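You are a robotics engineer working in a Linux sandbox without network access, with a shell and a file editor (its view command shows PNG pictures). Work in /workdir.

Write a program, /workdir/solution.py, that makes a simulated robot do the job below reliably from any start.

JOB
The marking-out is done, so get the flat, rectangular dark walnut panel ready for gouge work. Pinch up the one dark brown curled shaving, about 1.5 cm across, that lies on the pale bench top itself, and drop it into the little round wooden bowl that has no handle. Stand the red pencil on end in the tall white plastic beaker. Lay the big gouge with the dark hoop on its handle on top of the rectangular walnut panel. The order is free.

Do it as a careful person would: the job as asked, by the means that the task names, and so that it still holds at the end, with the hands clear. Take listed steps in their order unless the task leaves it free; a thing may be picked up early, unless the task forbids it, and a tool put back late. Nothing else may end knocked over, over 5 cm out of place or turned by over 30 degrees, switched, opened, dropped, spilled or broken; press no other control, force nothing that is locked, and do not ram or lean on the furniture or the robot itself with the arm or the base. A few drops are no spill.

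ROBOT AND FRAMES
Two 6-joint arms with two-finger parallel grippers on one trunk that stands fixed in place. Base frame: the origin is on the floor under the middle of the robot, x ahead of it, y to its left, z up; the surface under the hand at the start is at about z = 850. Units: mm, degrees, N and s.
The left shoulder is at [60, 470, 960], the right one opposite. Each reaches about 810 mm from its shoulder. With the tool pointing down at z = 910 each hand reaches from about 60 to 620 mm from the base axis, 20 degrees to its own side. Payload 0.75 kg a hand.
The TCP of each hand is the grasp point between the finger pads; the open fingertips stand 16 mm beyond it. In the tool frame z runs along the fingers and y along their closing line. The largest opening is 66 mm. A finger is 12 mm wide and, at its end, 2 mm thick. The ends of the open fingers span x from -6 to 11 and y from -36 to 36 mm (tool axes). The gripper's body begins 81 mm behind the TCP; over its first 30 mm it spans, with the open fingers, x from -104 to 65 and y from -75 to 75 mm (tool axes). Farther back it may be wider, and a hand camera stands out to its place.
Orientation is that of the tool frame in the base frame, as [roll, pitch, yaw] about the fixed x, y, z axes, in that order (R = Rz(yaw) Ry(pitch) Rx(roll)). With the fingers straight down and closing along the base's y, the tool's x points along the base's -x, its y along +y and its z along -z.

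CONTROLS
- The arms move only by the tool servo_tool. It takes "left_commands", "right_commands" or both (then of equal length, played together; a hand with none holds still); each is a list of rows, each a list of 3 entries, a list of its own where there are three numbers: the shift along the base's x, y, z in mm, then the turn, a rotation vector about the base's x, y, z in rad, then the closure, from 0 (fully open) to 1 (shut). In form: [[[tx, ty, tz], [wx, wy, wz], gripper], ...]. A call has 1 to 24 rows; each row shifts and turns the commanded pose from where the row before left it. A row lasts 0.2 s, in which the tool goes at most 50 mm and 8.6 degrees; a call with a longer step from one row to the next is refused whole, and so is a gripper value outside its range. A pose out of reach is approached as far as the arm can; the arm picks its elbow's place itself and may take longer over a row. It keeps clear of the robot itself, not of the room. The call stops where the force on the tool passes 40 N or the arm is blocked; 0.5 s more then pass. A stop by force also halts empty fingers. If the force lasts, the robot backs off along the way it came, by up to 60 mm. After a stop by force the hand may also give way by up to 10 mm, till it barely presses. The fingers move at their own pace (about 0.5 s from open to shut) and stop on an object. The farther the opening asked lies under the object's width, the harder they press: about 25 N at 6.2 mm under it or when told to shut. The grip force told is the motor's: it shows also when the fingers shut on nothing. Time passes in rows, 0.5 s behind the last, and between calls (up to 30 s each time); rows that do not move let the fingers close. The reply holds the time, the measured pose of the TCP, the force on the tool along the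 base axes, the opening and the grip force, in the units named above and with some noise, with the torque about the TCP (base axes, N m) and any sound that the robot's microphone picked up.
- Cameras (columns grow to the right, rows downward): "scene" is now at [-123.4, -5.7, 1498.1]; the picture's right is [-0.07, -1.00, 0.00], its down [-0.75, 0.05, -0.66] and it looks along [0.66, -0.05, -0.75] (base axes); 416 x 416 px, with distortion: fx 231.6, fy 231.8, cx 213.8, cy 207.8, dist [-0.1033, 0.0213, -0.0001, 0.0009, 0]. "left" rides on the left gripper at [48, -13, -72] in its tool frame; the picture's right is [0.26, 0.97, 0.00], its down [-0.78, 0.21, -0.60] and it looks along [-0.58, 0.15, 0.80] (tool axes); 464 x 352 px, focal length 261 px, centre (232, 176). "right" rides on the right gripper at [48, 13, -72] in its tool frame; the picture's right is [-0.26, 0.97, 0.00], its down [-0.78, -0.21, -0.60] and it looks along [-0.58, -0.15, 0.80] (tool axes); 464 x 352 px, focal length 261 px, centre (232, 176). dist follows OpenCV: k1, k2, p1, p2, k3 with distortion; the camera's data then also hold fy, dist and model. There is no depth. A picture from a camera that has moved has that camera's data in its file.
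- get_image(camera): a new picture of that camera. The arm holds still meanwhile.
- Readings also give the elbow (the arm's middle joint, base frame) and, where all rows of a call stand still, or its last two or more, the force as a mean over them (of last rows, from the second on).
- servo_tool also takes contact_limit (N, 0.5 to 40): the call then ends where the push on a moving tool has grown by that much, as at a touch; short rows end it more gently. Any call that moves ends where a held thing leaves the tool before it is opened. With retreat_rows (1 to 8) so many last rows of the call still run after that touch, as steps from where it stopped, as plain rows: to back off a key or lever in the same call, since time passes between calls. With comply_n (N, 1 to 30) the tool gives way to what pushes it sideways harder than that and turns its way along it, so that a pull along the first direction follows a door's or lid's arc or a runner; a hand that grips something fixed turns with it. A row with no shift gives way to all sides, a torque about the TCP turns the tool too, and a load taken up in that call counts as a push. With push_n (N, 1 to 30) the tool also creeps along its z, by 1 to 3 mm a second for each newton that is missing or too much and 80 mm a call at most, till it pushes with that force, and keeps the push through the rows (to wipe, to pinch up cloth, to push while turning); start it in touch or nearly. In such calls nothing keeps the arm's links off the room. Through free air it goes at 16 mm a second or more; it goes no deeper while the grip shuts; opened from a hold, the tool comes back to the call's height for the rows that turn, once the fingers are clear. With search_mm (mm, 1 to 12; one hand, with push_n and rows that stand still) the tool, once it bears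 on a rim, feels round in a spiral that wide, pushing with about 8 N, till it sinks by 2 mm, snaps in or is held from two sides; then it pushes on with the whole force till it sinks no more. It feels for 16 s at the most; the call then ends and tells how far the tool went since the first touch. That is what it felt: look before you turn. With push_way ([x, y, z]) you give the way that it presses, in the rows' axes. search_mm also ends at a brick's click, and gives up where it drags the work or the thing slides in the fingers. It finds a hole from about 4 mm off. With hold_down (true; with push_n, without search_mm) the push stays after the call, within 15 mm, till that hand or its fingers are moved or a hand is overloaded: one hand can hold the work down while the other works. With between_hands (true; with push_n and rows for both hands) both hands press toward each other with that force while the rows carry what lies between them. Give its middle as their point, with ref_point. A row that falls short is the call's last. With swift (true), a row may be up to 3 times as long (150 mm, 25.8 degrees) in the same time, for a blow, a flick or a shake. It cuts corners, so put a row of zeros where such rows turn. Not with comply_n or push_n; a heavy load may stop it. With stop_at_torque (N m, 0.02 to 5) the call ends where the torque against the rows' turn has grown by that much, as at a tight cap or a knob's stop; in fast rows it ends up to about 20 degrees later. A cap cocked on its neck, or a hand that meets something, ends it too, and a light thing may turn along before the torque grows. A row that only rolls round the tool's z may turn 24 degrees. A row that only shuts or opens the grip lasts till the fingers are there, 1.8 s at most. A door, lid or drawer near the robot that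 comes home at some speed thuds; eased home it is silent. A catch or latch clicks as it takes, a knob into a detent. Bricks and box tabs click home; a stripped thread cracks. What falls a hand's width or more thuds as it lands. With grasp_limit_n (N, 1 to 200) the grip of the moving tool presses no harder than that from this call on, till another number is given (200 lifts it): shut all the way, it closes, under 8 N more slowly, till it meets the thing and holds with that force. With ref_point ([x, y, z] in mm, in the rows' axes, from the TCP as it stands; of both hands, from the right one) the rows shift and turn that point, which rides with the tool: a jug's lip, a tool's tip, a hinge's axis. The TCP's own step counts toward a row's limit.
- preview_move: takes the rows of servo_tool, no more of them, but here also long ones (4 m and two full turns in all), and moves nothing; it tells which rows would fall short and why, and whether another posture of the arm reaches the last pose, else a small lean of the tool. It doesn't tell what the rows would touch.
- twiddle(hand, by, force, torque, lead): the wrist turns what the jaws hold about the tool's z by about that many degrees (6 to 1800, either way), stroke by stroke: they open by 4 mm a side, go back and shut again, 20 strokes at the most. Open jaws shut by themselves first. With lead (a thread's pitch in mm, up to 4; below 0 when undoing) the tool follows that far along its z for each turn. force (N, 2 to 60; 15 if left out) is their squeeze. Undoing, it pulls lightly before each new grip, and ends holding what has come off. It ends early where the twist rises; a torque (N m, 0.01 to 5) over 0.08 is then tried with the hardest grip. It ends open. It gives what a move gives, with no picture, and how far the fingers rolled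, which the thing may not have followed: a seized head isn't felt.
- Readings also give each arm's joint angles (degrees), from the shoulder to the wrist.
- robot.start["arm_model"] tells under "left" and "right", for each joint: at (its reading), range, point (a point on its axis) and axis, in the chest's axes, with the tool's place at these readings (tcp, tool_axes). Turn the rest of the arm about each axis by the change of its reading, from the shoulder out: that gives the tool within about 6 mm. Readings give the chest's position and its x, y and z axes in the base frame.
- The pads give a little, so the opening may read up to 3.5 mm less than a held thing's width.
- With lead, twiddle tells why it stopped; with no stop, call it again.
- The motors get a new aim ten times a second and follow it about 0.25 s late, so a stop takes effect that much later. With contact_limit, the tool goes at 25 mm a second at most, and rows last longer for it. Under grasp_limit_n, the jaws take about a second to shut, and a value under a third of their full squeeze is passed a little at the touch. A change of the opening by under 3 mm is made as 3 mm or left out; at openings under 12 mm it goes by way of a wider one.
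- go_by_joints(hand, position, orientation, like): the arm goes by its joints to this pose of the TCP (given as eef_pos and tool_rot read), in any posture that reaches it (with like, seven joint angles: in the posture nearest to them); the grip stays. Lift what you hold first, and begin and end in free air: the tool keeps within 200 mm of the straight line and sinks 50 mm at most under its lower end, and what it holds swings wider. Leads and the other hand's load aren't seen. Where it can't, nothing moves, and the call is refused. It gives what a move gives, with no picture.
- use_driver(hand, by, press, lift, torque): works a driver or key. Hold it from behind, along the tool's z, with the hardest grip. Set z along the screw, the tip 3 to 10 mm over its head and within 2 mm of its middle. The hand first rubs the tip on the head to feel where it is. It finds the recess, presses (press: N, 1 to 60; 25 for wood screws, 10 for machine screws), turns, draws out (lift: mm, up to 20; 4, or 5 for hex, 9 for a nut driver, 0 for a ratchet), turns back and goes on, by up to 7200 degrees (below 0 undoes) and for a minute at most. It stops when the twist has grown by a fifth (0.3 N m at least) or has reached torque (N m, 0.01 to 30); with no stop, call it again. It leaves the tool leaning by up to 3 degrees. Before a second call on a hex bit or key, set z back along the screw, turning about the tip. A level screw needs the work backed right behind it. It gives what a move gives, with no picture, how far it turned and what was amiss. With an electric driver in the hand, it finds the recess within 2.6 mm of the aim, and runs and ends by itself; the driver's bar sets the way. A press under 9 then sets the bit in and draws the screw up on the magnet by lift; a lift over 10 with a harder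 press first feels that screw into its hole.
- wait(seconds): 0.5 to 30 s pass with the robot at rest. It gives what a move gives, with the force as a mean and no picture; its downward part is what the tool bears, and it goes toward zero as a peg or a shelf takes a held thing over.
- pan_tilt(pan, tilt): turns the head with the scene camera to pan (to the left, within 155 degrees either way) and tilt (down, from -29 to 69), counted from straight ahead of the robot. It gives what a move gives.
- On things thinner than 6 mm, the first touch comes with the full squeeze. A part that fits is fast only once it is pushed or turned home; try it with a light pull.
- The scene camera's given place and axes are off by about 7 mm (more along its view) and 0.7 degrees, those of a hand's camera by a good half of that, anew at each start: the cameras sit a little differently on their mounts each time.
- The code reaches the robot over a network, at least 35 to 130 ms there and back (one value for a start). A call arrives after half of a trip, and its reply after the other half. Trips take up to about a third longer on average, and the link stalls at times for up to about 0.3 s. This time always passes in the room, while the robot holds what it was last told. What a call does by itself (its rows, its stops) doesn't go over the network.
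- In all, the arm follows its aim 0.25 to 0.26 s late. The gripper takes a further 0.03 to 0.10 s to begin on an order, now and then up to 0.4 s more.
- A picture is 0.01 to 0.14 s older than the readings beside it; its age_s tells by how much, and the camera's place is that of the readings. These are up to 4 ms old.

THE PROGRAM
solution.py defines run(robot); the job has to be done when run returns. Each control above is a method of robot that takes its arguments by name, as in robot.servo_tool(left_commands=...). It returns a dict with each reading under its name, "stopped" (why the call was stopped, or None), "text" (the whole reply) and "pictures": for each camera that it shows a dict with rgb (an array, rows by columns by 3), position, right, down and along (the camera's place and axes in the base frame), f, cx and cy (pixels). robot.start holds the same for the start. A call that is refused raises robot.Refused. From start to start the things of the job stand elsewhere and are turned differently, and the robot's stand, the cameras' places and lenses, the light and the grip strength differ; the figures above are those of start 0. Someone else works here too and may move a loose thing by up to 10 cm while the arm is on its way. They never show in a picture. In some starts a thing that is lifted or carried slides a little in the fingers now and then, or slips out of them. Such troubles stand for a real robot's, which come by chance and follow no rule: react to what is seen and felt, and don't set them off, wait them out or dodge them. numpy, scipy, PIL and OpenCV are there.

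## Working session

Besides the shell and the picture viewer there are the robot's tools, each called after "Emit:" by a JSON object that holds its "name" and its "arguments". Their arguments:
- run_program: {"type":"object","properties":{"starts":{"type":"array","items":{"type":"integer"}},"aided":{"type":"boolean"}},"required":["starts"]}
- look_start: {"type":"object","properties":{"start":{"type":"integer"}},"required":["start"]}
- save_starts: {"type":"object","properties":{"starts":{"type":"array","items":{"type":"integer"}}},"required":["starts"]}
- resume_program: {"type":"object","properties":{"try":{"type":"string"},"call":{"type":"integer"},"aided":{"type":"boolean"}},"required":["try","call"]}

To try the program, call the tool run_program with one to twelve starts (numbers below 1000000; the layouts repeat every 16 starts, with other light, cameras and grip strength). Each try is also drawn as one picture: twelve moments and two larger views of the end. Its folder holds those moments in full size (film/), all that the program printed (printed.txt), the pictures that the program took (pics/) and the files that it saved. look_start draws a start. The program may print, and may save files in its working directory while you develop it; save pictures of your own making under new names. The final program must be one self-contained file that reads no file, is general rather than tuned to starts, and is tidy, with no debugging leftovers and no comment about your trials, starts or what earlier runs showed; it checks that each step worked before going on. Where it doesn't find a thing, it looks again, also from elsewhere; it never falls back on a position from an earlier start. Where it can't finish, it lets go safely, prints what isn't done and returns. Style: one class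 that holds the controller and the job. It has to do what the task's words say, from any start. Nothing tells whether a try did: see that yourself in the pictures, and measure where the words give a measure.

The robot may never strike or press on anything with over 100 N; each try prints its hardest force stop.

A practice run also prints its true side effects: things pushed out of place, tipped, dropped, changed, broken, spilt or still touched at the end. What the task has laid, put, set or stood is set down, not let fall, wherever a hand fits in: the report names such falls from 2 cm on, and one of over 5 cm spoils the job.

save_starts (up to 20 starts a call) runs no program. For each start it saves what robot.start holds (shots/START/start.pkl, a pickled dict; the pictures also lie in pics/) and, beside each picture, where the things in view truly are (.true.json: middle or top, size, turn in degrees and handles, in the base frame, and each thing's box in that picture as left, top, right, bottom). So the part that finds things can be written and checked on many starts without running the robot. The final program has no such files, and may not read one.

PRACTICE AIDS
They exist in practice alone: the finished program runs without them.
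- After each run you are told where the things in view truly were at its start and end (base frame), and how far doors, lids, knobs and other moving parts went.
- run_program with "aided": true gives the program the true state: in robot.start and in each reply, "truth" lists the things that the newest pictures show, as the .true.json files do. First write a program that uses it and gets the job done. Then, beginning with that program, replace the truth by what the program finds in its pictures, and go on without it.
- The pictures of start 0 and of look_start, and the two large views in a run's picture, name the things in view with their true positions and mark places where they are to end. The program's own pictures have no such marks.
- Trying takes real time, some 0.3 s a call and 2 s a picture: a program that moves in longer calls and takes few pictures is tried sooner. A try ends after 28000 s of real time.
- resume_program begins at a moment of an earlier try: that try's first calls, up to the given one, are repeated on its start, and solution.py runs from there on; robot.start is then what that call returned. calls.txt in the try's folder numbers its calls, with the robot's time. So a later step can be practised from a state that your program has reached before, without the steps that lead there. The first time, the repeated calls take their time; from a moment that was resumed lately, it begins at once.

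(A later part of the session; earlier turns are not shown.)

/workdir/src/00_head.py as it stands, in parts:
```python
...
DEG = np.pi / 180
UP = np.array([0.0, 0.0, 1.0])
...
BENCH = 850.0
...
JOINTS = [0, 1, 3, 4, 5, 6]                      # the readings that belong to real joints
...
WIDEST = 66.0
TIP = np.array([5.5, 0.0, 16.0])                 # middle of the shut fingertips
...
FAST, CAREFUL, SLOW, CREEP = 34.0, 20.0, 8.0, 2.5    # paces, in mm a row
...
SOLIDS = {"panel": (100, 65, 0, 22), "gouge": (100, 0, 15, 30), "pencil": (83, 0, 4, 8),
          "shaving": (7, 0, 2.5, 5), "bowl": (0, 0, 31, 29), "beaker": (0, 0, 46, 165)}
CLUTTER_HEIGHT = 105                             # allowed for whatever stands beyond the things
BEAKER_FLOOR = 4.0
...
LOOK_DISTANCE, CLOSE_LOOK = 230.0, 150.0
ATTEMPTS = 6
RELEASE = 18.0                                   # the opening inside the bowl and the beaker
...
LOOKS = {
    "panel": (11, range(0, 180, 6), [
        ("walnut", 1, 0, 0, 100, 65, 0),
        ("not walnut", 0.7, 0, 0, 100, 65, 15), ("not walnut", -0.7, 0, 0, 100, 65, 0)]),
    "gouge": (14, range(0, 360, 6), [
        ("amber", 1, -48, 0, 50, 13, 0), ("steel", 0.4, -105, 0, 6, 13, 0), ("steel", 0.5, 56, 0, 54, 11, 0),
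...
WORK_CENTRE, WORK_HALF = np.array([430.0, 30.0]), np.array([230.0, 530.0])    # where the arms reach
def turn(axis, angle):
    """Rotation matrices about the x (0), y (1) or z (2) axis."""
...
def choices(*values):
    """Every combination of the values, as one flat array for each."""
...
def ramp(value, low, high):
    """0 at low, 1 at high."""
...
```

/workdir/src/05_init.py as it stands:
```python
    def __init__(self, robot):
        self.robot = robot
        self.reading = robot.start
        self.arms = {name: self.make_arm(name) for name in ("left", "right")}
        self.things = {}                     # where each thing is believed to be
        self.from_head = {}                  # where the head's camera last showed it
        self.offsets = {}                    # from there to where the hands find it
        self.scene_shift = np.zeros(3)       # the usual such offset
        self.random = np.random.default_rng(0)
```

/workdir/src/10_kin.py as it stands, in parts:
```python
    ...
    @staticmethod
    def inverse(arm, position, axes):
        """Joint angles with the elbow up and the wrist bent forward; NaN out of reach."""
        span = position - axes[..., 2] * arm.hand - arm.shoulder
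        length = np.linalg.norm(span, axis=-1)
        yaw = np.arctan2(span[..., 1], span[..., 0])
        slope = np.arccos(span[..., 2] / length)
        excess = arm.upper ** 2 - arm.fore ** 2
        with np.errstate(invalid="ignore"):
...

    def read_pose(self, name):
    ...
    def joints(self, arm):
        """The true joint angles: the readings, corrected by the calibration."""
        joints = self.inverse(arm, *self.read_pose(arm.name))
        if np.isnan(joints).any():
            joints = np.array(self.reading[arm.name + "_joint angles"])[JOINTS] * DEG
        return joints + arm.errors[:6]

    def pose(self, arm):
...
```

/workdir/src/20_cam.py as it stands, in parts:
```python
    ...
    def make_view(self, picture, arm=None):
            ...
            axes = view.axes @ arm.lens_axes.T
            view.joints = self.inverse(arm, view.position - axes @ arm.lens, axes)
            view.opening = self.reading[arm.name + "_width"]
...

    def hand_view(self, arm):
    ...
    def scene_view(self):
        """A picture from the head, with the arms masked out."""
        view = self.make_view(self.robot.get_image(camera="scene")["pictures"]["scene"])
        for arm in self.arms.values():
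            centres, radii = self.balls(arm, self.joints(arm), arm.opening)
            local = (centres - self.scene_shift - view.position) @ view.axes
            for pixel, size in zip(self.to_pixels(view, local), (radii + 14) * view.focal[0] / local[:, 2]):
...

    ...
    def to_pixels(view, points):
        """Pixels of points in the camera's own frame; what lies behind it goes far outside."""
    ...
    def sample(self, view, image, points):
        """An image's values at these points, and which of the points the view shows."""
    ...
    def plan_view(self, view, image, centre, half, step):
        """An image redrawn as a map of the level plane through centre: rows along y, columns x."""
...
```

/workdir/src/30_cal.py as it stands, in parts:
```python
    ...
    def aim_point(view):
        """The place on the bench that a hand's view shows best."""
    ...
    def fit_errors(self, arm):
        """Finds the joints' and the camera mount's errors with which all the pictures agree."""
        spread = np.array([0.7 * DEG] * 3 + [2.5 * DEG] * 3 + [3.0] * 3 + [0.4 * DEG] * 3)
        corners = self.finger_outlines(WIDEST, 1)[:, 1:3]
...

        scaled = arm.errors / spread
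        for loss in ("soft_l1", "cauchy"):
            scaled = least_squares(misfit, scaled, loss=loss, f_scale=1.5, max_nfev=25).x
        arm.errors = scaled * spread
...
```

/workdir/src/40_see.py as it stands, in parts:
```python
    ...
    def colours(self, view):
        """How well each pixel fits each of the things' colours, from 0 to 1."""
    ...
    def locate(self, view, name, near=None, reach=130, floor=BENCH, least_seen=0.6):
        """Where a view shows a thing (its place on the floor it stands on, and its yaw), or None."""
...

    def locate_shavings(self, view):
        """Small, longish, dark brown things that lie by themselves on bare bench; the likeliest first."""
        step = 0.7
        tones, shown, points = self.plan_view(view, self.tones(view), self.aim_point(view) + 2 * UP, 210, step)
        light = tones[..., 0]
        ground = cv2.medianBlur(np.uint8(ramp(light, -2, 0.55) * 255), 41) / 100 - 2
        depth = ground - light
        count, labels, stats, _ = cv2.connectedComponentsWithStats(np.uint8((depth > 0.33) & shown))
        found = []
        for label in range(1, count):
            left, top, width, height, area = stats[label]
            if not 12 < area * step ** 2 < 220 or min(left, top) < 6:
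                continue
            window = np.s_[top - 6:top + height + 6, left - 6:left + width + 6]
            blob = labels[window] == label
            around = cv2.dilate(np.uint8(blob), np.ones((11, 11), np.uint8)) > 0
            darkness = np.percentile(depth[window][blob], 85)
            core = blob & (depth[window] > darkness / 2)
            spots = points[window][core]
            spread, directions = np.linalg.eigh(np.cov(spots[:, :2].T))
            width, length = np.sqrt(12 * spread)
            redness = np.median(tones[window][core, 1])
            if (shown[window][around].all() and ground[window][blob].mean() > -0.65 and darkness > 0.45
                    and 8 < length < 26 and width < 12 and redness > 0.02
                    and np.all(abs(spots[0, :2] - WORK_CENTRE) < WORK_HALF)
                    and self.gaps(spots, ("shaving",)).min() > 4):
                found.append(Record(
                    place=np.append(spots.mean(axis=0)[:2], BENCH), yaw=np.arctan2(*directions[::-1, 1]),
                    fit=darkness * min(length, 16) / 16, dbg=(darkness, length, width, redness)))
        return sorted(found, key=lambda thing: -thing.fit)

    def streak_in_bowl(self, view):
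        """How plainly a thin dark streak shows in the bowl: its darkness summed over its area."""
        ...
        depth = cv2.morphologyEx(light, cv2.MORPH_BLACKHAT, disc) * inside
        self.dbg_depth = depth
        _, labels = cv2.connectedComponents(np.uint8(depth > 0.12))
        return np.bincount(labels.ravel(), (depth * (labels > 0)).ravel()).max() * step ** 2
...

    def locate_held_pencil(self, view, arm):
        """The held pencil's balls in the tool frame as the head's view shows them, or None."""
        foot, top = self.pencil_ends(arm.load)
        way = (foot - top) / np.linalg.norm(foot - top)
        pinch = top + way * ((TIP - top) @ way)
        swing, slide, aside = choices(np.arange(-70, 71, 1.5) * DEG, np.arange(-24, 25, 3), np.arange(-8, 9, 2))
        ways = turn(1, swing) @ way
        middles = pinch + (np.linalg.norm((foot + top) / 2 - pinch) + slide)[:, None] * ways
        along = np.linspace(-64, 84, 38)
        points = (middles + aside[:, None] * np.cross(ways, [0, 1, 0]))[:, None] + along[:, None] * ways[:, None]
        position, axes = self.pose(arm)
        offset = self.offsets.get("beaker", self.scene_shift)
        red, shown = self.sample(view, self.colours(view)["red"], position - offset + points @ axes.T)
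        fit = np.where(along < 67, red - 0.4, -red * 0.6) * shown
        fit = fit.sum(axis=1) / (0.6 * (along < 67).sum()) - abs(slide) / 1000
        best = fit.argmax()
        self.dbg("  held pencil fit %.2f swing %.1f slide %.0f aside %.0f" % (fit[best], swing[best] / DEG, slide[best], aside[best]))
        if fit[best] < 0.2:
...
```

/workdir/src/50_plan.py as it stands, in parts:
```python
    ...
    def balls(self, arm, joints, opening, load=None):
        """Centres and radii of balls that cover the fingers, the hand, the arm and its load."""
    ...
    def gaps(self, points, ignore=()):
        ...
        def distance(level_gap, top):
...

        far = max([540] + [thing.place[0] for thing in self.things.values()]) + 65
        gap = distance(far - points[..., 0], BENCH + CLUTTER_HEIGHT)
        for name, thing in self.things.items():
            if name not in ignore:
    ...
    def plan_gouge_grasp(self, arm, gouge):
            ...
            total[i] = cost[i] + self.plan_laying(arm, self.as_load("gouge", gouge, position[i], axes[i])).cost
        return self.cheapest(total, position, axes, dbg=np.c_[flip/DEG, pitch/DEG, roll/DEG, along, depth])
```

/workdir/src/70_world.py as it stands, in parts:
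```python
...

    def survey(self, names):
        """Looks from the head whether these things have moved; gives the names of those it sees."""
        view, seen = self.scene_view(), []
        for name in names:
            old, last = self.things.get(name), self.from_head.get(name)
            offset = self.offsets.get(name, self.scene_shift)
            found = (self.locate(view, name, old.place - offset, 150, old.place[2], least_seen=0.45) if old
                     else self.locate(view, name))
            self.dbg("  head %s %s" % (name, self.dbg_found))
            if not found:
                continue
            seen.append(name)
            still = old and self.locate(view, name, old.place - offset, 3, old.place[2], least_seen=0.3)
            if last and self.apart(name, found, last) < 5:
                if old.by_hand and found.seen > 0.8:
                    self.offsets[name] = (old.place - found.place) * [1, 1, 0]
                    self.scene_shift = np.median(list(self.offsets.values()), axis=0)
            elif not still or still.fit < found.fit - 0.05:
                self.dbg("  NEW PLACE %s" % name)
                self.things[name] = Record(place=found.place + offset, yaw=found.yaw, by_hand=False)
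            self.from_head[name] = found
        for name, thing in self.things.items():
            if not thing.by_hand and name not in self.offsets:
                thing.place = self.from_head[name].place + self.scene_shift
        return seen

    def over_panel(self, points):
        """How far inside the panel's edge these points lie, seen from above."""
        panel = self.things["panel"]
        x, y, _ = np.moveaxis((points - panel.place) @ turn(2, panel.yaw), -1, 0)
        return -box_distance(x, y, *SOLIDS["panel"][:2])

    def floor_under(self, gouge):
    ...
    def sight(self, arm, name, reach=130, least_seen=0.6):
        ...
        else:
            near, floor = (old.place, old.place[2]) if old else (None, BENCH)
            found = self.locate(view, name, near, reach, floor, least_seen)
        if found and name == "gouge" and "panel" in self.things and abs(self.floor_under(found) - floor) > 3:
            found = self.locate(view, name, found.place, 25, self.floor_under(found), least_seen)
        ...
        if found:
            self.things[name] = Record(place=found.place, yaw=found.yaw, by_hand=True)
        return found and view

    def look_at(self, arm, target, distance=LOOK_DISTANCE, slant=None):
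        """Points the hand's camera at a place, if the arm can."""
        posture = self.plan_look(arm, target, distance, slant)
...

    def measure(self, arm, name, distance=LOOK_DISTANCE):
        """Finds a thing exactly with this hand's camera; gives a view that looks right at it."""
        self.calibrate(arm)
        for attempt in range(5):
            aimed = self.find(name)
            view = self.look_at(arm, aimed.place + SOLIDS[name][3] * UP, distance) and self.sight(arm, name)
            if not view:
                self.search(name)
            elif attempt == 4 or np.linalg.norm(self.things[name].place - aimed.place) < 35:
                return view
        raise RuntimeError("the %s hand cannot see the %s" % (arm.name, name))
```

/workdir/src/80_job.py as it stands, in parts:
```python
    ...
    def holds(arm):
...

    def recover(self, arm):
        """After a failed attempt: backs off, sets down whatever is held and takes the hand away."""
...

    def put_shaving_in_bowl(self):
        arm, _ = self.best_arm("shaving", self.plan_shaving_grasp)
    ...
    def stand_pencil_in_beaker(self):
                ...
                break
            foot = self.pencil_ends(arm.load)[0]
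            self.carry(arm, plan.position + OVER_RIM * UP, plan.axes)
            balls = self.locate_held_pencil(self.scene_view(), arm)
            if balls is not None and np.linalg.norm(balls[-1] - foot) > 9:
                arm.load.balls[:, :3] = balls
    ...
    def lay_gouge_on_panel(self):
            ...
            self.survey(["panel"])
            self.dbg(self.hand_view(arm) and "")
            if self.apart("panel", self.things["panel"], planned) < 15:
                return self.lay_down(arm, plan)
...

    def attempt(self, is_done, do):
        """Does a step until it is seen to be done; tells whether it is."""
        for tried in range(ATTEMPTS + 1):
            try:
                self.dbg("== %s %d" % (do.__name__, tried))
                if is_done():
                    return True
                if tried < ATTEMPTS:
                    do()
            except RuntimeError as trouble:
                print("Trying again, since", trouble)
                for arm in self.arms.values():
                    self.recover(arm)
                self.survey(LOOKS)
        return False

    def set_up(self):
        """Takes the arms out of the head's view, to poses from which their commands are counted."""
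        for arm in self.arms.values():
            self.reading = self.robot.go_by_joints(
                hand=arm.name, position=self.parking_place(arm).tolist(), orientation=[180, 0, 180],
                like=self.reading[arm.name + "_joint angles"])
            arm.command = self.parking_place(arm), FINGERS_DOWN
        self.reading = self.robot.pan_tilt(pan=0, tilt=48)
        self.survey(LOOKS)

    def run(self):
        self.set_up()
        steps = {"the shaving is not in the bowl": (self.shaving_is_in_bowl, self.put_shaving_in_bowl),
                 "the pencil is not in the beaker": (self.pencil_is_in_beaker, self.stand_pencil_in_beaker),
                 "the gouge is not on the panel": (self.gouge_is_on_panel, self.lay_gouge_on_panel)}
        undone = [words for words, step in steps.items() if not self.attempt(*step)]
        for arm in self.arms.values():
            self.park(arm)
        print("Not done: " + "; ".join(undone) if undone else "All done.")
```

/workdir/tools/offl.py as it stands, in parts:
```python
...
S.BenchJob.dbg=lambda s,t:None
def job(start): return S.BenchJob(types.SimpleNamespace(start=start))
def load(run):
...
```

```bash
cd /workdir; python - <<'E'
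p='src/40_see.py'; s=open(p).read()
s=s.replace("        self.dbg_depth = depth\n","")
a=s.index('    def locate_shavings'); b=s.index('    def streak_in_bowl')
s=s[:a]+'''    def locate_shavings(self, view):
        """Small, longish, dark brown things that lie by themselves on bare bench; the likeliest first."""
        step, rim = 0.7, 11
        tones, shown, points = self.plan_view(view, self.tones(view), self.aim_point(view) + 2 * UP, 210, step)
        light = tones[..., 0]
        ground = cv2.medianBlur(np.uint8(ramp(light, -2, 0.55) * 255), 41) / 100 - 2
        depth = ground - light
        bare = shown & (abs(depth) < 0.27) & (ground > -0.65) & (abs(tones[..., 1] + tones[..., 2]) < 0.16)
        count, labels, stats, _ = cv2.connectedComponentsWithStats(np.uint8((depth > 0.33) & shown))
        found = []
        for label in range(1, count):
            left, top, width, height, area = stats[label]
            if not 12 < area * step ** 2 < 220 or min(left, top) < rim:
                continue
            window = np.s_[top - rim:top + height + rim, left - rim:left + width + rim]
            blob = labels[window] == label
            away = cv2.distanceTransform(np.uint8(~blob), cv2.DIST_L2, 3)
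            alone = bare[window][(away > 4) & (away < rim)].mean()
            darkness = np.percentile(depth[window][blob], 85)
            core = blob & (depth[window] > darkness / 2)
            spots = points[window][core]
            spread, directions = np.linalg.eigh(np.cov(spots[:, :2].T))
            width, length = np.sqrt(12 * spread)
            redness = np.median(tones[window][core, 1])
            if (shown[window][away < 5].all() and alone > 0.5 and darkness > 0.38 and redness > 0.0
                    and 8 < length < 26 and width < 12 and np.all(abs(spots[0, :2] - WORK_CENTRE) < WORK_HALF)):
                found.append(Record(
                    place=np.append(spots.mean(axis=0)[:2], BENCH), yaw=np.arctan2(*directions[::-1, 1]),
                    fit=darkness * min(length, 16) / 16, dbg=(alone, darkness, length, width, redness)))
        return sorted(found, key=lambda thing: -thing.fit)

'''+s[b:]
open(p,'w').write(s)
E
cat > tools/t_shav.py <<'E'
import sys,os; sys.path.insert(0,'tools')
from offl import *
np.set_printoptions(precision=2)
for run in sorted(os.listdir('runs')):
    if not os.path.exists(f'runs/{run}/log.pkl') or run<(sys.argv[1] if len(sys.argv)>1 else '009'): continue
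    j,V,L=load(run); t=[v.truth['curled shaving']['centre'] for v in V.values() if 'curled shaving' in v.truth]
    print(run,t[:1])
    for k,v in V.items():
        if v.hand:
            for f in j.locate_shavings(v): print('  ',k,'T' if t and np.hypot(*(f.place[:2]-t[0][:2]))<35 else 'F',f.place[:2].round(),np.array(f.dbg))
E
python tools/t_shav.py
```

```text
009_start4 [[466.0, 225.0, 853.0]]
   2 F [548. 246.] [ 0.66  0.55 20.91  9.16  0.02]
   2 F [540. 367.] [ 0.53  0.4  20.18  4.39  0.05]
   4 F [538. 248.] [ 0.52  0.45 10.83  5.72  0.03]
   5 T [473. 251.] [ 1.    0.47 11.95  3.02  0.05]
   6 F [559. 212.] [ 0.61  0.51 20.65  9.52  0.02]
   6 F [548. 342.] [ 0.67  0.45 12.66  3.56  0.05]
   7 T [470. 220.] [ 1.    0.56 13.35  2.8   0.07]
   7 F [579. 324.] [ 0.53  0.41 17.36  2.08  0.12]
   7 F [567. 214.] [ 0.57  0.6  10.45  4.3   0.03]
   9 T [470. 219.] [ 1.    0.63 14.79  2.76  0.1 ]
   10 T [469. 219.] [ 1.    0.68 16.8   3.34  0.14]
   14 F [ 554. -289.] [ 0.68  1.17 12.19  6.4   0.03]
   16 F [ 569. -272.] [ 0.55  1.02 12.21  8.04  0.02]
   17 F [ 465. -388.] [0.51 0.5  8.67 1.73 0.01]
   18 F [ 531. -140.] [ 0.64  0.85 11.56  6.97  0.13]
   18 F [416. -61.] [ 0.8   0.38 11.87  2.72  0.13]
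   25 F [ 529. -137.] [ 0.76  0.71 11.52  7.06  0.11]
   26 F [559. 211.] [ 0.61  0.48 21.04  9.03  0.02]
   26 F [586. 289.] [ 0.5   0.43 14.88  3.3   0.13]
   27 F [478.  60.] [0.68 0.49 9.66 6.08 0.12]
   32 F [466.  65.] [ 0.66  0.53 11.31  4.09  0.13]
012_start10 []
   6 F [266. 210.] [ 0.64  0.54 11.08  6.53  0.16]
   6 F [285.  -4.] [0.91 0.46 9.58 5.48 0.13]
   7 F [ 498. -201.] [ 0.89  0.61 11.91  6.97  0.1 ]
   8 F [ 498. -201.] [ 0.86  0.57 11.13  6.36  0.12]
   13 F [ 499. -201.] [ 0.87  0.64 11.72  6.88  0.12]
   13 F [ 532. -208.] [ 0.79  0.47 22.46  1.29  0.01]
   14 F [ 499. -200.] [ 0.86  0.6  11.37  6.42  0.13]
   19 F [ 499. -201.] [ 0.85  0.65 11.17  6.65  0.12]
   20 F [ 499. -200.] [ 0.84  0.59 10.63  6.31  0.13]
   25 F [ 534. -208.] [ 0.78  0.44 22.22  1.81  0.01]
   25 F [ 499. -201.] [ 0.85  0.64 10.89  6.59  0.12]
   25 F [508. -23.] [ 0.81  0.52 11.47  2.95  0.13]
   26 F [ 498. -200.] [ 0.85  0.58 10.52  6.17  0.13]
012_start13 [[428.0, 327.0, 853.0]]
   2 F [497. 448.] [ 0.67  0.44 10.43  5.06  0.05]
   5 F [419. 289.] [ 0.67  0.92 20.14  9.34  0.25]
   5 F [501. 451.] [ 0.58  0.55 15.62  7.57  0.05]
   5 T [421. 339.] [ 1.    0.55 14.26  3.    0.06]
   5 F [517. 256.] [ 0.65  0.43 18.    8.31  0.1 ]
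   6 F [464. 149.] [0.66 0.46 9.46 5.66 0.14]
   6 F [260. 107.] [0.67 0.45 8.23 5.04 0.14]
   7 F [607. -71.] [ 0.54  0.55 11.4   5.25  0.1 ]
   8 T [429. 321.] [ 1.    0.58 16.39  3.3   0.07]
   13 T [430. 321.] [ 1.    0.58 14.86  2.69  0.08]
   14 T [429. 319.] [ 1.    0.6  16.09  3.41  0.07]
   17 F [515. 340.] [ 0.56  0.51 22.09  4.59  0.01]
   17 F [519. 383.] [0.73 0.43 9.2  2.93 0.05]
   19 T [430. 320.] [ 1.    0.58 14.5   2.6   0.07]
   20 T [429. 319.] [ 1.    0.69 16.39  3.4   0.08]
   21 F [521. 384.] [ 0.56  0.43 12.47  3.89  0.05]
   22 F [523. 385.] [ 0.61  0.39 12.54  2.95  0.06]
   23 F [520. 384.] [ 0.58  0.43 16.97  4.04  0.05]
   24 F [522. 385.] [ 0.56  0.41 10.42  3.37  0.06]
   25 T [430. 320.] [ 1.    0.58 14.9   2.7   0.08]
   26 T [429. 320.] [ 1.    0.67 16.81  3.31  0.07]
012_start4 [[466.0, 225.0, 853.0]]
   2 F [547. 247.] [ 0.68  0.61 21.67  8.22  0.02]
   2 F [542. 368.] [ 0.55  0.4  12.9   4.91  0.05]
   4 F [538. 248.] [ 0.5   0.49 10.65  7.8   0.03]
   5 T [473. 250.] [ 1.    0.5  11.88  3.14  0.05]
   6 F [474.  58.] [ 0.67  0.5  10.55  6.19  0.14]
   7 F [547. 286.] [ 0.68  0.4  13.01  3.85  0.05]
   8 T [470. 219.] [ 0.96  0.76 15.19  4.27  0.11]
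   11 T [470. 220.] [ 0.91  0.71 14.86  4.33  0.11]
   20 T [470. 220.] [ 1.    0.56 13.38  3.01  0.08]
013_start0 [[470.0, 297.0, 853.0]]
   3 F [528. 375.] [ 0.54  0.47 24.24  4.96  0.05]
   5 F [612. 530.] [ 0.55  0.7  14.87  8.74  0.01]
   5 F [539. 370.] [0.65 0.41 8.9  2.98 0.13]
   6 T [462. 312.] [ 1.    0.62 14.34  2.87  0.07]
   7 F [453. 197.] [0.69 0.47 9.17 5.2  0.14]
   8 T [477. 290.] [ 1.    0.7  15.72  3.76  0.09]
   8 F [376. 311.] [0.65 0.51 9.7  4.84 0.17]
   9 T [477. 291.] [ 1.    0.58 14.07  2.95  0.07]
   9 F [499. 145.] [ 0.58  0.42 11.89  3.81  0.1 ]
   9 F [452. 192.] [0.71 0.49 9.25 5.35 0.13]
   9 F [527. 138.] [0.59 0.43 9.39 2.8  0.08]
   10 F [503. 148.] [ 0.68  0.45 20.82  5.33  0.06]
   18 F [616. -42.] [0.93 0.39 8.32 2.04 0.03]
   19 F [490. -94.] [ 0.65  0.77 12.79  7.31  0.13]
   21 F [489. -95.] [ 0.56  1.34 12.38  7.15  0.02]
   26 F [ 492. -102.] [ 0.57  0.72 23.01  9.68  0.08]
   27 F [494. -99.] [ 0.65  0.78 13.46  7.18  0.12]
   28 F [495. -98.] [ 0.58  1.29 13.26  7.01  0.06]
   31 F [ 493. -104.] [ 0.56  0.74 24.84  9.71  0.08]
   32 F [493. -98.] [ 0.64  0.77 13.65  7.36  0.12]
   33 F [492. -97.] [ 0.55  1.39 13.3   7.31  0.04]
   36 F [494. -98.] [ 0.65  0.76 13.01  7.2   0.11]
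   37 F [493. -97.] [ 0.64  0.78 13.01  6.98  0.13]
   41 F [ 494. -104.] [ 0.56  0.75 24.02  9.88  0.07]
   42 F [494. -98.] [ 0.65  0.82 12.4   7.19  0.13]
   43 F [493. -98.] [ 0.6   1.38 13.35  7.31  0.03]
   45 F [495. -98.] [ 0.64  0.91 12.46  7.16  0.12]
   47 F [495. -99.] [ 0.65  0.77 13.09  7.16  0.12]
   48 F [ 608. -304.] [ 0.64  0.81 12.95  6.65  0.12]
   49 F [ 606. -299.] [ 0.64  0.81 13.82  6.68  0.12]
   50 F [ 605. -296.] [ 0.64  0.8  13.43  6.33  0.11]
013_start4 [[466.0, 225.0, 853.0]]
   2 F [548. 247.] [ 0.65  0.57 19.86  8.8   0.02]
   2 F [538. 366.] [ 0.54  0.41 23.53  4.89  0.05]
   4 F [539. 248.] [ 0.55  0.43 10.3   6.66  0.02]
   5 T [473. 250.] [ 1.    0.47 11.76  3.05  0.05]
   6 T [470. 220.] [ 1.    0.67 16.48  3.02  0.07]
   6 F [579. 324.] [ 0.52  0.45 16.45  2.1   0.13]
   6 F [551. 344.] [ 0.71  0.47 14.61  2.98  0.05]
   6 F [527. 301.] [ 0.53  0.46 12.38  1.85  0.12]
   7 T [470. 220.] [ 1.    0.64 15.29  2.99  0.09]
   8 F [567. 214.] [ 0.57  0.53 10.15  2.98  0.03]
   9 T [470. 220.] [ 1.    0.69 15.67  3.03  0.12]
   10 T [469. 221.] [ 1.    0.52 13.77  3.23  0.06]
   11 T [470. 220.] [ 1.    0.61 16.05  2.78  0.09]
   12 T [470. 220.] [ 1.    0.63 15.3   2.88  0.09]
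   13 T [469. 220.] [ 0.99  0.64 15.46  3.05  0.09]
   13 F [584. 293.] [ 0.5   0.45 17.62  2.82  0.12]
   13 F [566. 214.] [0.57 0.55 9.47 3.3  0.03]
   14 T [470. 220.] [ 1.    0.67 15.83  2.95  0.11]
   15 T [469. 221.] [ 1.    0.52 12.73  3.1   0.06]
   16 T [470. 220.] [ 1.    0.65 15.04  2.95  0.09]
   17 T [470. 220.] [ 1.    0.63 15.53  2.95  0.09]
   18 T [469. 220.] [ 0.93  0.63 15.46  2.91  0.09]
   18 F [566. 214.] [0.58 0.58 8.88 3.5  0.03]
   19 T [470. 220.] [ 1.    0.66 15.98  2.96  0.12]
   20 T [469. 221.] [ 1.    0.52 13.27  3.14  0.06]
   21 T [470. 220.] [ 1.    0.64 15.08  2.76  0.09]
   22 T [470. 220.] [ 1.    0.63 15.98  2.98  0.09]
   23 F [566. 214.] [0.58 0.51 9.47 2.89 0.03]
   24 T [470. 219.] [ 1.    0.67 15.9   2.97  0.12]
   25 T [469. 221.] [ 1.    0.51 13.72  3.15  0.05]
   26 T [470. 220.] [ 1.    0.63 15.56  2.91  0.08]
   27 T [470. 220.] [ 1.    0.65 15.5   2.92  0.09]
   28 F [566. 214.] [ 0.56  0.53 10.29  3.14  0.02]
   29 T [469. 220.] [ 1.    0.66 16.01  2.89  0.11]
   30 T [469. 221.] [ 1.    0.51 12.9   3.2   0.05]
   31 T [469. 220.] [ 1.    0.62 15.86  2.78  0.09]
   32 T [470. 220.] [ 1.    0.65 15.14  2.96  0.09]
   33 T [470. 220.] [ 0.99  0.65 15.43  3.04  0.08]
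   33 F [584. 293.] [ 0.5   0.47 15.26  3.43  0.12]
   33 F [566. 214.] [0.58 0.54 9.49 2.97 0.03]
   34 T [470. 220.] [ 1.    0.69 15.46  2.97  0.12]
   36 T [470. 220.] [ 1.    0.64 16.53  2.78  0.08]
   37 F [ 554. -290.] [ 0.68  1.19 12.07  5.95  0.03]
   39 F [ 568. -272.] [ 0.53  0.96 13.43  7.84  0.03]
   40 F [ 466. -388.] [0.51 0.52 8.52 1.73 0.01]
   41 F [ 532. -140.] [ 0.64  0.82 11.67  6.93  0.12]
   41 F [417. -62.] [ 0.8   0.43 10.45  3.57  0.13]
   49 F [ 529. -136.] [ 0.76  0.73 11.45  7.03  0.11]
   51 F [466.  64.] [ 0.66  0.51 10.84  3.03  0.13]
   61 T [470. 220.] [ 1.    0.56 14.09  2.73  0.08]
   62 T [470. 219.] [ 1.    0.54 12.59  2.67  0.07]
013_start7 [[471.0, 493.0, 853.0]]
   4 T [469. 487.] [ 1.    0.58 14.94  3.52  0.07]
   7 F [547. -36.] [ 0.63  1.36 12.05  7.68  0.24]
   7 F [502.   2.] [ 0.72  0.6  10.9   6.84  0.12]
   7 F [370.   5.] [ 0.66  0.44 10.44  4.39  0.15]
   7 F [603. 248.] [0.65 0.44 9.23 5.4  0.05]
   7 F [507. 212.] [0.65 0.43 8.45 5.29 0.15]
   8 F [604. 249.] [ 0.63  0.42 10.1   5.08  0.04]
   9 F [548. -36.] [ 0.63  1.28 12.68  7.33  0.3 ]
   9 F [505.   5.] [ 0.67  0.6  11.85  6.96  0.14]
   9 F [663.  -9.] [ 0.54  0.45 13.76  2.78  0.07]
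   10 F [547. -37.] [0.82 1.14 9.94 6.16 0.11]
   10 F [511.   1.] [ 0.7   0.62 10.56  6.8   0.12]
   10 F [342. 224.] [ 0.84  0.47 10.71  3.2   0.22]
   11 F [ 550. -101.] [ 0.58  0.95 17.82  7.91  0.17]
   12 F [608. 249.] [ 0.64  0.46 16.06  8.29  0.03]
   12 F [561. 325.] [ 0.73  0.42 10.28  2.82  0.06]
   13 F [616. 347.] [0.5  0.44 9.19 2.25 0.13]
   18 F [538. -34.] [ 0.64  0.77 12.56  7.04  0.13]
   27 F [369.   4.] [0.67 0.4  8.79 3.65 0.14]
   28 F [577. 309.] [ 0.79  0.39 18.76  2.45  0.03]
   28 F [562. 322.] [ 0.78  0.44 10.15  4.05  0.05]
```

```bash
cd /workdir; python - <<'E'
p='src/40_see.py'; s=open(p).read()
s=s.replace('''alone > 0.5 and darkness > 0.38 and redness > 0.0
                    and 8 < length < 26 and width < 12 and''','''alone > 0.9 and darkness > 0.4 and redness > 0.02
                    and 10 < length < 24 and width < 9 and''')
s=s.replace("fit=darkness * min(length, 16) / 16, dbg=(alone, darkness, length, width, redness)))","fit=darkness * min(length, 16) * (alone - 0.85)))")
open(p,'w').write(s)
p='src/30_cal.py'; s=open(p).read()
s=s.replace("spread = np.array([0.7 * DEG] * 3 + [2.5 * DEG] * 3 + [3.0] * 3 + [0.4 * DEG] * 3)","spread = np.r_[np.multiply([0.01, 0.7, 0.7, 2.5, 2.5, 2.5], DEG), [3.0] * 3, [0.4 * DEG] * 3]")
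s=s.replace('''        scaled = arm.errors / spread
''','''        scaled = np.clip(arm.errors / spread, -4.9, 4.9)
''').replace("least_squares(misfit, scaled, loss=loss,","least_squares(misfit, scaled, bounds=(-5, 5), loss=loss,")
open(p,'w').write(s)
p='src/10_kin.py'; s=open(p).read()
s=s.replace('''    def inverse(arm, position, axes):
        """Joint angles with the elbow up and the wrist bent forward; NaN out of reach."""
        span = position - axes[..., 2] * arm.hand - arm.shoulder
        length = np.linalg.norm(span, axis=-1)
        yaw = np.arctan2(span[..., 1], span[..., 0])
        slope = np.arccos(span[..., 2] / length)
''','''    def inverse(arm, position, axes, reached=False):
        """Joint angles with the elbow up and the wrist bent forward; NaN for a pose out of reach."""
        span = position - axes[..., 2] * arm.hand - arm.shoulder
        length = np.linalg.norm(span, axis=-1)
        yaw = np.arctan2(span[..., 1], span[..., 0])
        slope = np.arccos(span[..., 2] / length)
        if reached:
            length = min(length, arm.upper + arm.fore - 0.01)
''')
s=s.replace('''        joints = self.inverse(arm, *self.read_pose(arm.name))
        if np.isnan(joints).any():
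            joints = np.array(self.reading[arm.name + "_joint angles"])[JOINTS] * DEG
        return joints + arm.errors[:6]
''','''        return self.inverse(arm, *self.read_pose(arm.name), reached=True) + arm.errors[:6]
''')
open(p,'w').write(s)
p='src/20_cam.py'; s=open(p).read()
s=s.replace("view.position - axes @ arm.lens, axes)","view.position - axes @ arm.lens, axes, reached=True)")
open(p,'w').write(s)
E
grep -h "held pencil\| cal " runs/013_start*/log.txt runs/009*/log.txt | cut -c1-170
```

```text
[13 p6 t25]   cal left target [400.  426.1 850. ] ties 6 errors [ 0.   0.6 -0.7  1.9 -1.7 -0.8  1.6  3.4  1.5]
[30 p14 t60]   cal right target [ 400.  -375.9  850. ] ties 6 errors [-0.  -0.1  0.3  0.6  0.5  1.9  2.5  0.4 -4.9]
[12 p5 t24]   cal left target [400. 376. 850.] ties 6 errors [ 0.   0.6 -0.8  2.1 -0.8 -3.7  0.3 -2.1 -1. ]
[94 p40 t226]   cal right target [ 400. -376.  850.] ties 6 errors [-0.   0.1 -0.1  2.6  3.2  6.3  4.7  7.5 -0. ]
[122 p46 t290]   held pencil fit 0.90 swing -1.0 slide 18 aside 8
[124 p47 t292]   held pencil fit 0.95 swing -1.0 slide 6 aside 4
[13 p6 t25]   cal left target [400. 376. 850.] ties 6 errors [ 0.   0.5 -0.4 -2.   0.6 -0.6 -1.4  2.4  4.5]
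[38 p17 t79]   cal right target [ 400. -376.  850.] ties 6 errors [-0.  -0.  -0.2  3.6 -0.1 -1.4  2.6  0.8  3.3]
[64 p22 t136]   held pencil fit 0.87 swing -1.0 slide 24 aside -6
[66 p23 t138]   held pencil fit 0.98 swing 2.0 slide 9 aside -4
[68 p24 t139]   held pencil fit 0.95 swing -2.5 slide 0 aside -6grep: runs/009*/log.txt: No such file or directory
```

```bash
cd /workdir; cat > tools/t_held.py <<'E'
import sys; sys.path.insert(0,'tools')
from offl import *
ims=[]
for a in sys.argv[1:]:
    r,k=a.split(':'); j,V,L=load(r); v=V[int(k)]
    name=[n for n,q in v.arms.items() if q['load']][0]; A=v.arms[name]; pos,ax=A['pose']; balls=A['load']['balls'][:,:3]
    off=v.offsets.get('beaker',v.shift)
    P=pos-off+np.vstack([balls[[0,-1]],S.TIP])@ax.T; u=j.to_pixels(v,(P-v.position)@v.axes); c=u[:2].mean(0).round().astype(int); K=5; R=45
    im=v.rgb.astype(np.uint8)[...,::-1].copy(); im[v.free==0]=im[v.free==0]*0.7+[60,0,0]
    im=cv2.resize(im[c[1]-R:c[1]+R,c[0]-R:c[0]+R],None,fx=K,fy=K,interpolation=cv2.INTER_CUBIC)
    for p,col in zip(u,[(0,255,0),(0,255,0),(0,255,255)]): cv2.circle(im,((p-c+R+0.5)*K).astype(int),4,col,1)
    print(a,balls[[0,-1]],off)
    ims.append(im)
cv2.imwrite('viz/m.png',np.hstack(ims))
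E
python tools/t_held.py 013_start4:46 013_start7:22
```

```text
013_start4:46 [[  1.6  -1.3  13.2]
 [135.3  -1.8 111.6]] [ -2.5 -10.    0. ]
013_start7:22 [[ 14.9  -2.2  21.4]
 [151.9  -3.3 115.3]] [-24.  14.   0.]
```

View /workdir/viz/m.png

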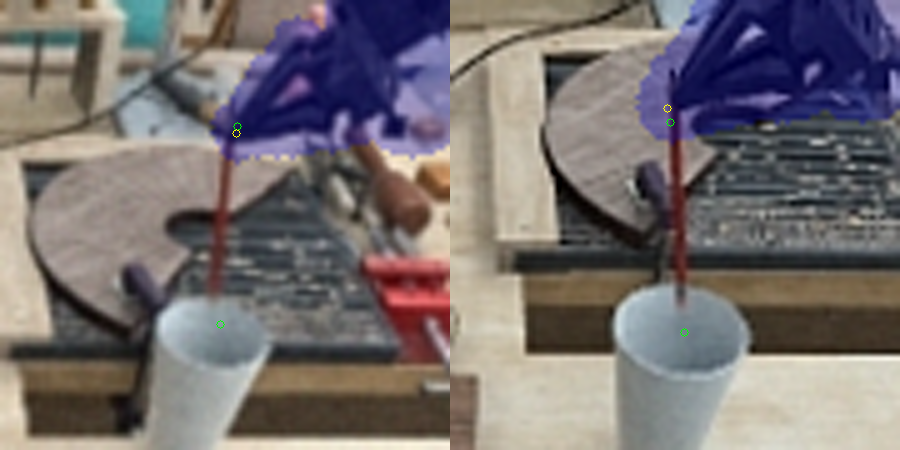

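```bash
cd /workdir; python - <<'E'
p='src/40_see.py'; s=open(p).read()
a=s.index('    def locate_held_pencil')
s=s[:a]+'''    def locate_held_pencil(self, view, arm):
        """The held pencil's balls, swung round the pinch to where the head's view shows them."""
        foot, top = self.pencil_ends(arm.load)
        way = (foot - top) / np.linalg.norm(foot - top)
        pinch = top + way * ((TIP - top) @ way)
        swing, aside = choices(np.arange(-70, 71, 1.5) * DEG, np.arange(-12, 13, 2))
        ways = turn(1, swing) @ way
        starts = pinch + aside[:, None] * np.cross(ways, [0, 1, 0])
        points = starts[:, None] + np.linspace(25, 115, 24)[:, None] * ways[:, None]
        position, axes = self.pose(arm)
        offset = self.offsets.get("beaker", self.scene_shift)
        red, shown = self.sample(view, self.colours(view)["red"], position - offset + points @ axes.T)
        fit = ((red - 0.4) * shown).mean(axis=1) / 0.6 - abs(swing) / 5
        self.dbg("  held pencil fit %.2f swing %.1f aside %.0f" % (fit.max(), swing[fit.argmax()] / DEG, aside[fit.argmax()]))
        spin = turn(1, swing[fit.argmax()] if fit.max() > 0.2 else 0)
        return pinch + (arm.load.balls[:, :3] - pinch) @ spin.T
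'''
open(p,'w').write(s)
E
grep -v 'shift miss\|  step ' runs/013_start7/log.txt | tail -32 | cut -c1-150
```

```text
[56 p21 t111]   gripped pencil width 6.2 force 33.3
[64 p22 t136]   held pencil fit 0.87 swing -1.0 slide 24 aside -6
[66 p23 t138]   held pencil fit 0.98 swing 2.0 slide 9 aside -4
[68 p24 t139]   held pencil fit 0.95 swing -2.5 slide 0 aside -6
[69 p25 t139]   head beaker (fit=(0.58), place=([ 409., -144.,  850.]), yaw=(0.0), seen=(1.0))
[86 p25 t162] == stand_pencil_in_beaker 1
[89 p26 t169]   hand beaker (fit=(0.64), place=([ 389., -126.,  850.]), yaw=(0.0), seen=(1.0))
[89 p26 t169]       vs truth beaker [-5. 10.] -20.0 z [850.0, 1015.0]
[89 p26 t169]   beaker red [273, 212, 175, 114, 70]
[89 p26 t169] == lay_gouge_on_panel 0
[95 p27 t190]   hand panel (fit=(0.79), place=([434., 106., 850.]), yaw=(1.55), seen=(0.86))
[95 p27 t190]       vs truth panel [3. 1.] 1.2 z [850.0, 872.0]
[97 p28 t194]   hand gouge (fit=(0.73), place=([590., 136., 850.]), yaw=(1.33), seen=(0.89))
[97 p28 t194]       vs truth gouge [1. 3.] 1.4 z [845.0, 882.0]
[98 p29 t194]   head panel (fit=(0.79), place=([452., 102., 850.]), yaw=(1.52), seen=(1.0))
[98 p29 t194]   head bowl (fit=(0.12), place=([603., 322., 850.]), yaw=(0.0), seen=(1.0))
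[98 p29 t194]   head beaker (fit=(0.43), place=([ 409., -146.,  850.]), yaw=(0.0), seen=(1.0))
[102 p30 t211]   hand gouge (fit=(0.64), place=([591., 137., 850.]), yaw=(1.33), seen=(0.77))
[102 p30 t211]       vs truth gouge [2. 4.] 1.4 z [845.0, 882.0]
[111 p30 t224]   gripped gouge width 28.1 force 33.0
[114 p31 t231]   head panel (fit=(0.49), place=([437., 102., 850.]), yaw=(1.52), seen=(0.80))
[114 p31 t231]   NEW PLACE panel
[115 p32 t231] 
[117 p33 t233]   head panel (fit=(0.40), place=([438., 103., 850.]), yaw=(1.57), seen=(0.70))
[118 p34 t233] 
[131 p34 t251] == lay_gouge_on_panel 1
[133 p35 t253]   hand panel (fit=(0.35), place=([431., 115., 850.]), yaw=(1.54), seen=(0.85))
[133 p35 t253]       vs truth panel [ 0. 10.] 0.4 z [850.0, 872.0]
[135 p36 t256]   hand gouge (fit=(0.74), place=([416., 116., 872.]), yaw=(1.34), seen=(0.91))
[135 p36 t256]       vs truth gouge [2. 1.] 0.2 z [867.0, 905.0]
PRINT All done.
PRINT calls 137 pics 36 time 265.0 cpu 37
```

```bash
cd /workdir; python tools/pv.py 013_start7 0.75 3 31 32 35
```

```text
(no output)
```

View /workdir/viz/m.png

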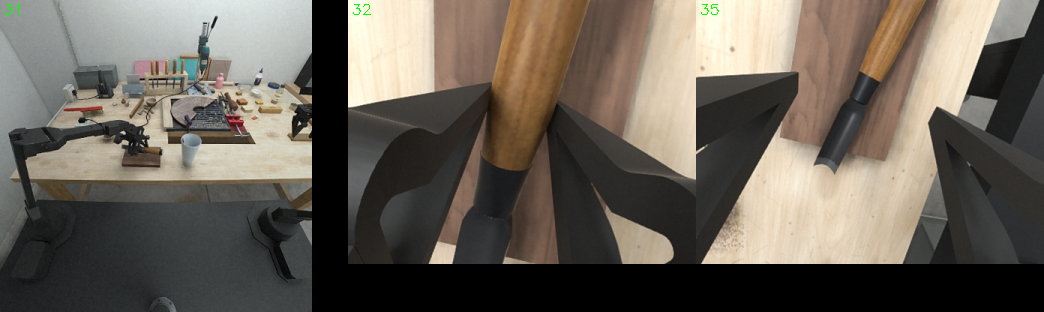

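```bash
cd /workdir; python - <<'E'
p='src/20_cam.py'; s=open(p).read()
s=s.replace('''        """A picture from the head, with the arms masked out."""''','''        """A picture from the head, with the arms and a carried gouge masked out."""''')
s=s.replace('''            centres, radii = self.balls(arm, self.joints(arm), arm.opening)
''','''            bulky = arm.load if arm.load and arm.load.name == "gouge" else None
            centres, radii = self.balls(arm, self.joints(arm), arm.opening, bulky)
''')
open(p,'w').write(s)

p='src/50_plan.py'; s=open(p).read()
s=s.replace('''        far = max([540] + [thing.place[0] for thing in self.things.values()]) + 65
        gap = distance(far - points[..., 0], BENCH + CLUTTER_HEIGHT)
''','''        far = CLUTTER_FRONT
        for thing in self.things.values():
            far = np.maximum(far, thing.place[0] + 65 - np.maximum(abs(points[..., 1] - thing.place[1]) - 170, 0))
        gap = distance(far - points[..., 0], BENCH + CLUTTER_HEIGHT)
''')
s=s.replace("return self.cheapest(total, position, axes, dbg=np.c_[flip/DEG, pitch/DEG, roll/DEG, along, depth])","return self.cheapest(total, position, axes)")
open(p,'w').write(s)

p='src/00_head.py'; s=open(p).read()
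s=s.replace('''CLUTTER_HEIGHT = 105                             # allowed for whatever stands beyond the things''','''CLUTTER_FRONT, CLUTTER_HEIGHT = 590, 105         # allowed for whatever stands beyond the things''')
open(p,'w').write(s)

p='src/05_init.py'; s=open(p).read()
s=s.replace('''        self.random =''','''        self.empty_bowl = None               # how streaky the bowl looks without the shaving
        self.troubles = 0
        self.random =''')
open(p,'w').write(s)

p='src/70_world.py'; s=open(p).read()
a=s.index('    def survey'); b=s.index('    def over_panel')
s=s[:a]+'''    def survey(self, names):
        """Looks from the head whether these things have moved; gives the names of those it sees."""
        view, seen = self.scene_view(), []
        for name in names:
            old, last = self.things.get(name), self.from_head.get(name)
            offset = self.offsets.get(name, self.scene_shift)
            found = (self.locate(view, name, old.place - offset, 150, old.place[2], least_seen=0.45) if old
                     else self.locate(view, name))
            self.dbg("  head %s %s" % (name, self.dbg_found))
            if not found:
                continue
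            seen.append(name)
            moved = self.apart(name, found, last) if last else np.inf
            if moved < 5 and old.by_hand and found.seen > 0.8:
                self.offsets[name] = (old.place - found.place) * [1, 1, 0]
                self.align_head(np.median(list(self.offsets.values()), axis=0))
            elif moved > 5 + 60 * (1 - found.seen):
                self.from_head[name] = found
                still = old and self.locate(view, name, old.place - offset, 3, old.place[2], least_seen=0.3)
                if not still or still.fit < found.fit - 0.05:
                    self.dbg("  NEW PLACE %s" % name)
                    self.things[name] = Record(place=found.place + offset, yaw=found.yaw, by_hand=False)
        return seen

    def align_head(self, shift):
        """Corrects the places that only the head has given by what the hands have found."""
        for name, thing in self.things.items():
            if not thing.by_hand and name not in self.offsets:
                thing.place = thing.place + shift - self.scene_shift
        self.scene_shift = shift

'''+s[b:]
s=s.replace('''            near, floor = (old.place, old.place[2]) if old else (None, BENCH)
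            found = self.locate(view, name, near, reach, floor, least_seen)
''','''            near = old.place if old else self.aim_point(view)
            floor = near[2]
            found = self.locate(view, name, near, reach, floor, least_seen)
''')
s=s.replace('''            self.things[name] = Record(place=found.place, yaw=found.yaw, by_hand=True)
        return found and view
''','''            self.things[name] = Record(place=found.place, yaw=found.yaw, by_hand=True)
            if not self.offsets and name in self.from_head and self.apart(name, found, self.from_head[name]) < 45:
                self.align_head((found.place - self.from_head[name].place) * [1, 1, 0])
        return found and view
''')
a=s.index('    def measure')
s=s[:a]+'''    def measure(self, arm, name, distance=LOOK_DISTANCE):
        """Finds a thing exactly with this hand's camera; gives a view that looks right at it."""
        self.calibrate(arm)
        for slant in (None, (0, 15), (60, 15), (-60, 15)):
            for _ in range(3):
                aimed = self.find(name).place
                view = self.look_at(arm, aimed + SOLIDS[name][3] * UP, distance, slant) and self.sight(arm, name)
                if not view:
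                    break
                if np.linalg.norm(self.things[name].place - aimed) < 35:
                    return view
            self.search(name)
        raise RuntimeError("the %s hand cannot see the %s" % (arm.name, name))
'''
open(p,'w').write(s)

p='src/80_job.py'; s=open(p).read()
a=s.index('    def recover'); b=s.index('    def put_shaving_in_bowl')
s=s[:a]+'''    def rise_clear(self, arm):
        """Lifts the hand straight up, as far as it takes to be clear of everything."""
        position, axes = self.pose(arm)
        line = position + np.arange(0, 221, 10)[:, None] * UP
        joints = self.inverse(arm, line, np.broadcast_to(axes, (len(line), 3, 3)))
        gap = np.nan_to_num(self.clearance(arm, joints, arm.opening, arm.load), nan=-np.inf)
        best = np.minimum(gap, 25).argmax()
        if best:
            self.shift(arm, line[best], axes, SLOW)

    def recover(self):
        """After a failed attempt: backs off, sets down whatever is held and takes the hands away."""
        for arm in self.arms.values():
            if arm.load and not self.holds(arm):
                arm.load = None
                self.grip(arm, min(max(RELEASE, arm.opening + 10), WIDEST))
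            self.rise_clear(arm)
            if arm.load:
                self.put_back(arm)
            self.grip(arm, WIDEST)
            self.park(arm)
        self.survey(LOOKS)

    # ------------------------------------------------------------------ the job

    def shaving_is_in_bowl(self):
        arm = self.nearest_arm(self.find("bowl").place)
        streak = self.streak_in_bowl(self.measure(arm, "bowl", CLOSE_LOOK))
        self.dbg("  streak %.1f" % streak)
        if self.empty_bowl is None:
            self.empty_bowl = streak
        return streak > self.empty_bowl + 1.5

'''+s[b:]
s=s.replace('''            if balls is not None and np.linalg.norm(balls[-1] - foot) > 9:''','''            if np.linalg.norm(balls - arm.load.balls[:, :3], axis=1).max() > 9:''')
s=s.replace('''            foot = self.pencil_ends(arm.load)[0]
''','')
s=s.replace('''            self.dbg(self.hand_view(arm) and "")
''','')
a=s.index('    def attempt'); b=s.index('    def set_up')
s=s[:a]+'''    def attempt(self, is_done, do):
        """Does a step until it is seen to be done; tells whether it is."""
        for tried in range(ATTEMPTS + 1):
            try:
                self.dbg("== %s %d" % (do.__name__, tried))
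                if is_done():
                    return True
                if tried < ATTEMPTS:
                    do()
            except self.failures as trouble:
                print("A step failed:", trouble)
                self.troubles += 1
                self.make_safe()
        return False

    def make_safe(self):
        """Recovers; if that fails again and again, opens the fingers where they are."""
        for _ in range(3):
            try:
                return self.recover()
            except self.failures as trouble:
                print("Backing off failed:", trouble)
        for arm in self.arms.values():
            arm.load, arm.closure = None, 0.0
            self.reading = self.robot.servo_tool(**{arm.name + "_commands": [[[0, 0, 0], [0, 0, 0], 0]] * 3})

'''+s[b:]
a=s.index('    def run')
s=s[:a]+'''    def run(self):
        self.set_up()
        steps = {"the shaving is not in the bowl": (self.shaving_is_in_bowl, self.put_shaving_in_bowl),
                 "the pencil is not in the beaker": (self.pencil_is_in_beaker, self.stand_pencil_in_beaker),
                 "the gouge is not on the panel": (self.gouge_is_on_panel, self.lay_gouge_on_panel)}
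        undone = [words for words, step in steps.items() if not self.attempt(*step)]
        if self.troubles:                    # a mishap may have undone an earlier step
            undone = [words for words, step in steps.items() if not self.attempt(*step)]
        self.make_safe()
        print("Not done: " + "; ".join(undone) if undone else "All done.")
'''
open(p,'w').write(s)
p='src/05_init.py'; s=open(p).read()
s=s.replace('''        self.reading = robot.start
''','''        self.failures = (RuntimeError, ValueError, robot.Refused)
        self.reading = robot.start
''')
open(p,'w').write(s)
E
sed -i 's/types.SimpleNamespace(start=start)/types.SimpleNamespace(start=start,Refused=OSError)/' tools/offl.py
cat tools/t_plan.py | head -40
```

```text
import sys; sys.path.insert(0,'tools')
from offl import *
import json
np.set_printoptions(precision=0)
N={'panel':'walnut panel','gouge':'hooped carving gouge','pencil':'pencil','bowl':'small wooden bowl','beaker':'white plastic beaker'}
for s in range(16):
    d=pickle.load(open(f'shots/{s}/start.pkl','rb')); j=job(d); T={t['name']:t for t in json.load(open(f'shots/{s}/pics/000_scene.true.json'))['things']}
    for n in N: j.things[n]=S.Record(place=np.array(T[N[n]]['centre'][:2]+[850.]),yaw=np.radians(T[N[n]]['yaw']))
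    o='%2d'%s; t0=time.time()
    g,h=min([(j.plan_gouge_grasp(arm,j.things['gouge']),h) for h,arm in j.arms.items()],key=lambda a:a[0].cost); o+=' | G%s %.1f %s'%(h[0],g.cost,g.dbg)
    o+=' | drop %.1f'%j.plan_drop(j.arms['left']).cost
    p=j.things['pencil']; arm=j.arms['right']
    g=j.plan_pencil_grasp(arm,p); o+=' | P %.1f'%(g.cost)
    if np.isfinite(g.cost):
        i=j.plan_insertion(arm,j.as_load('pencil',p,g.position,g.axes)); q=j.inverse(arm,i.position,i.axes)
        o+=' a%.0f gp %.0f ins %s gap %.0f'%(np.degrees(np.arccos(-g.axes[2,2])),j.clearance(arm,j.inverse(arm,g.position,g.axes),26,None,('bench','pencil')),np.degrees(q)[3:],j.clearance(arm,q,18,None,("inside beaker","pencil")))
    if g.cost>6:
        g,arm=min([(j.plan_middle_grasp(arm,p),arm) for h,arm in j.arms.items()],key=lambda a:a[0].cost)
        b=j.plan_better_place(arm,j.as_load('pencil',p,g.position,g.axes),j.make_view(d['pictures']['scene']))
        o+=' | M%s %.1f -> %.1f %s %.0f -> %s %.0f P %.1f'%(arm.name[0],g.cost,b.cost,p.place[:2],np.degrees(p.yaw),b.place[:2],np.degrees(b.yaw),j.plan_pencil_grasp(j.arms['right'],b).cost)
    print(o,'%.1fs'%(time.time()-t0))
```

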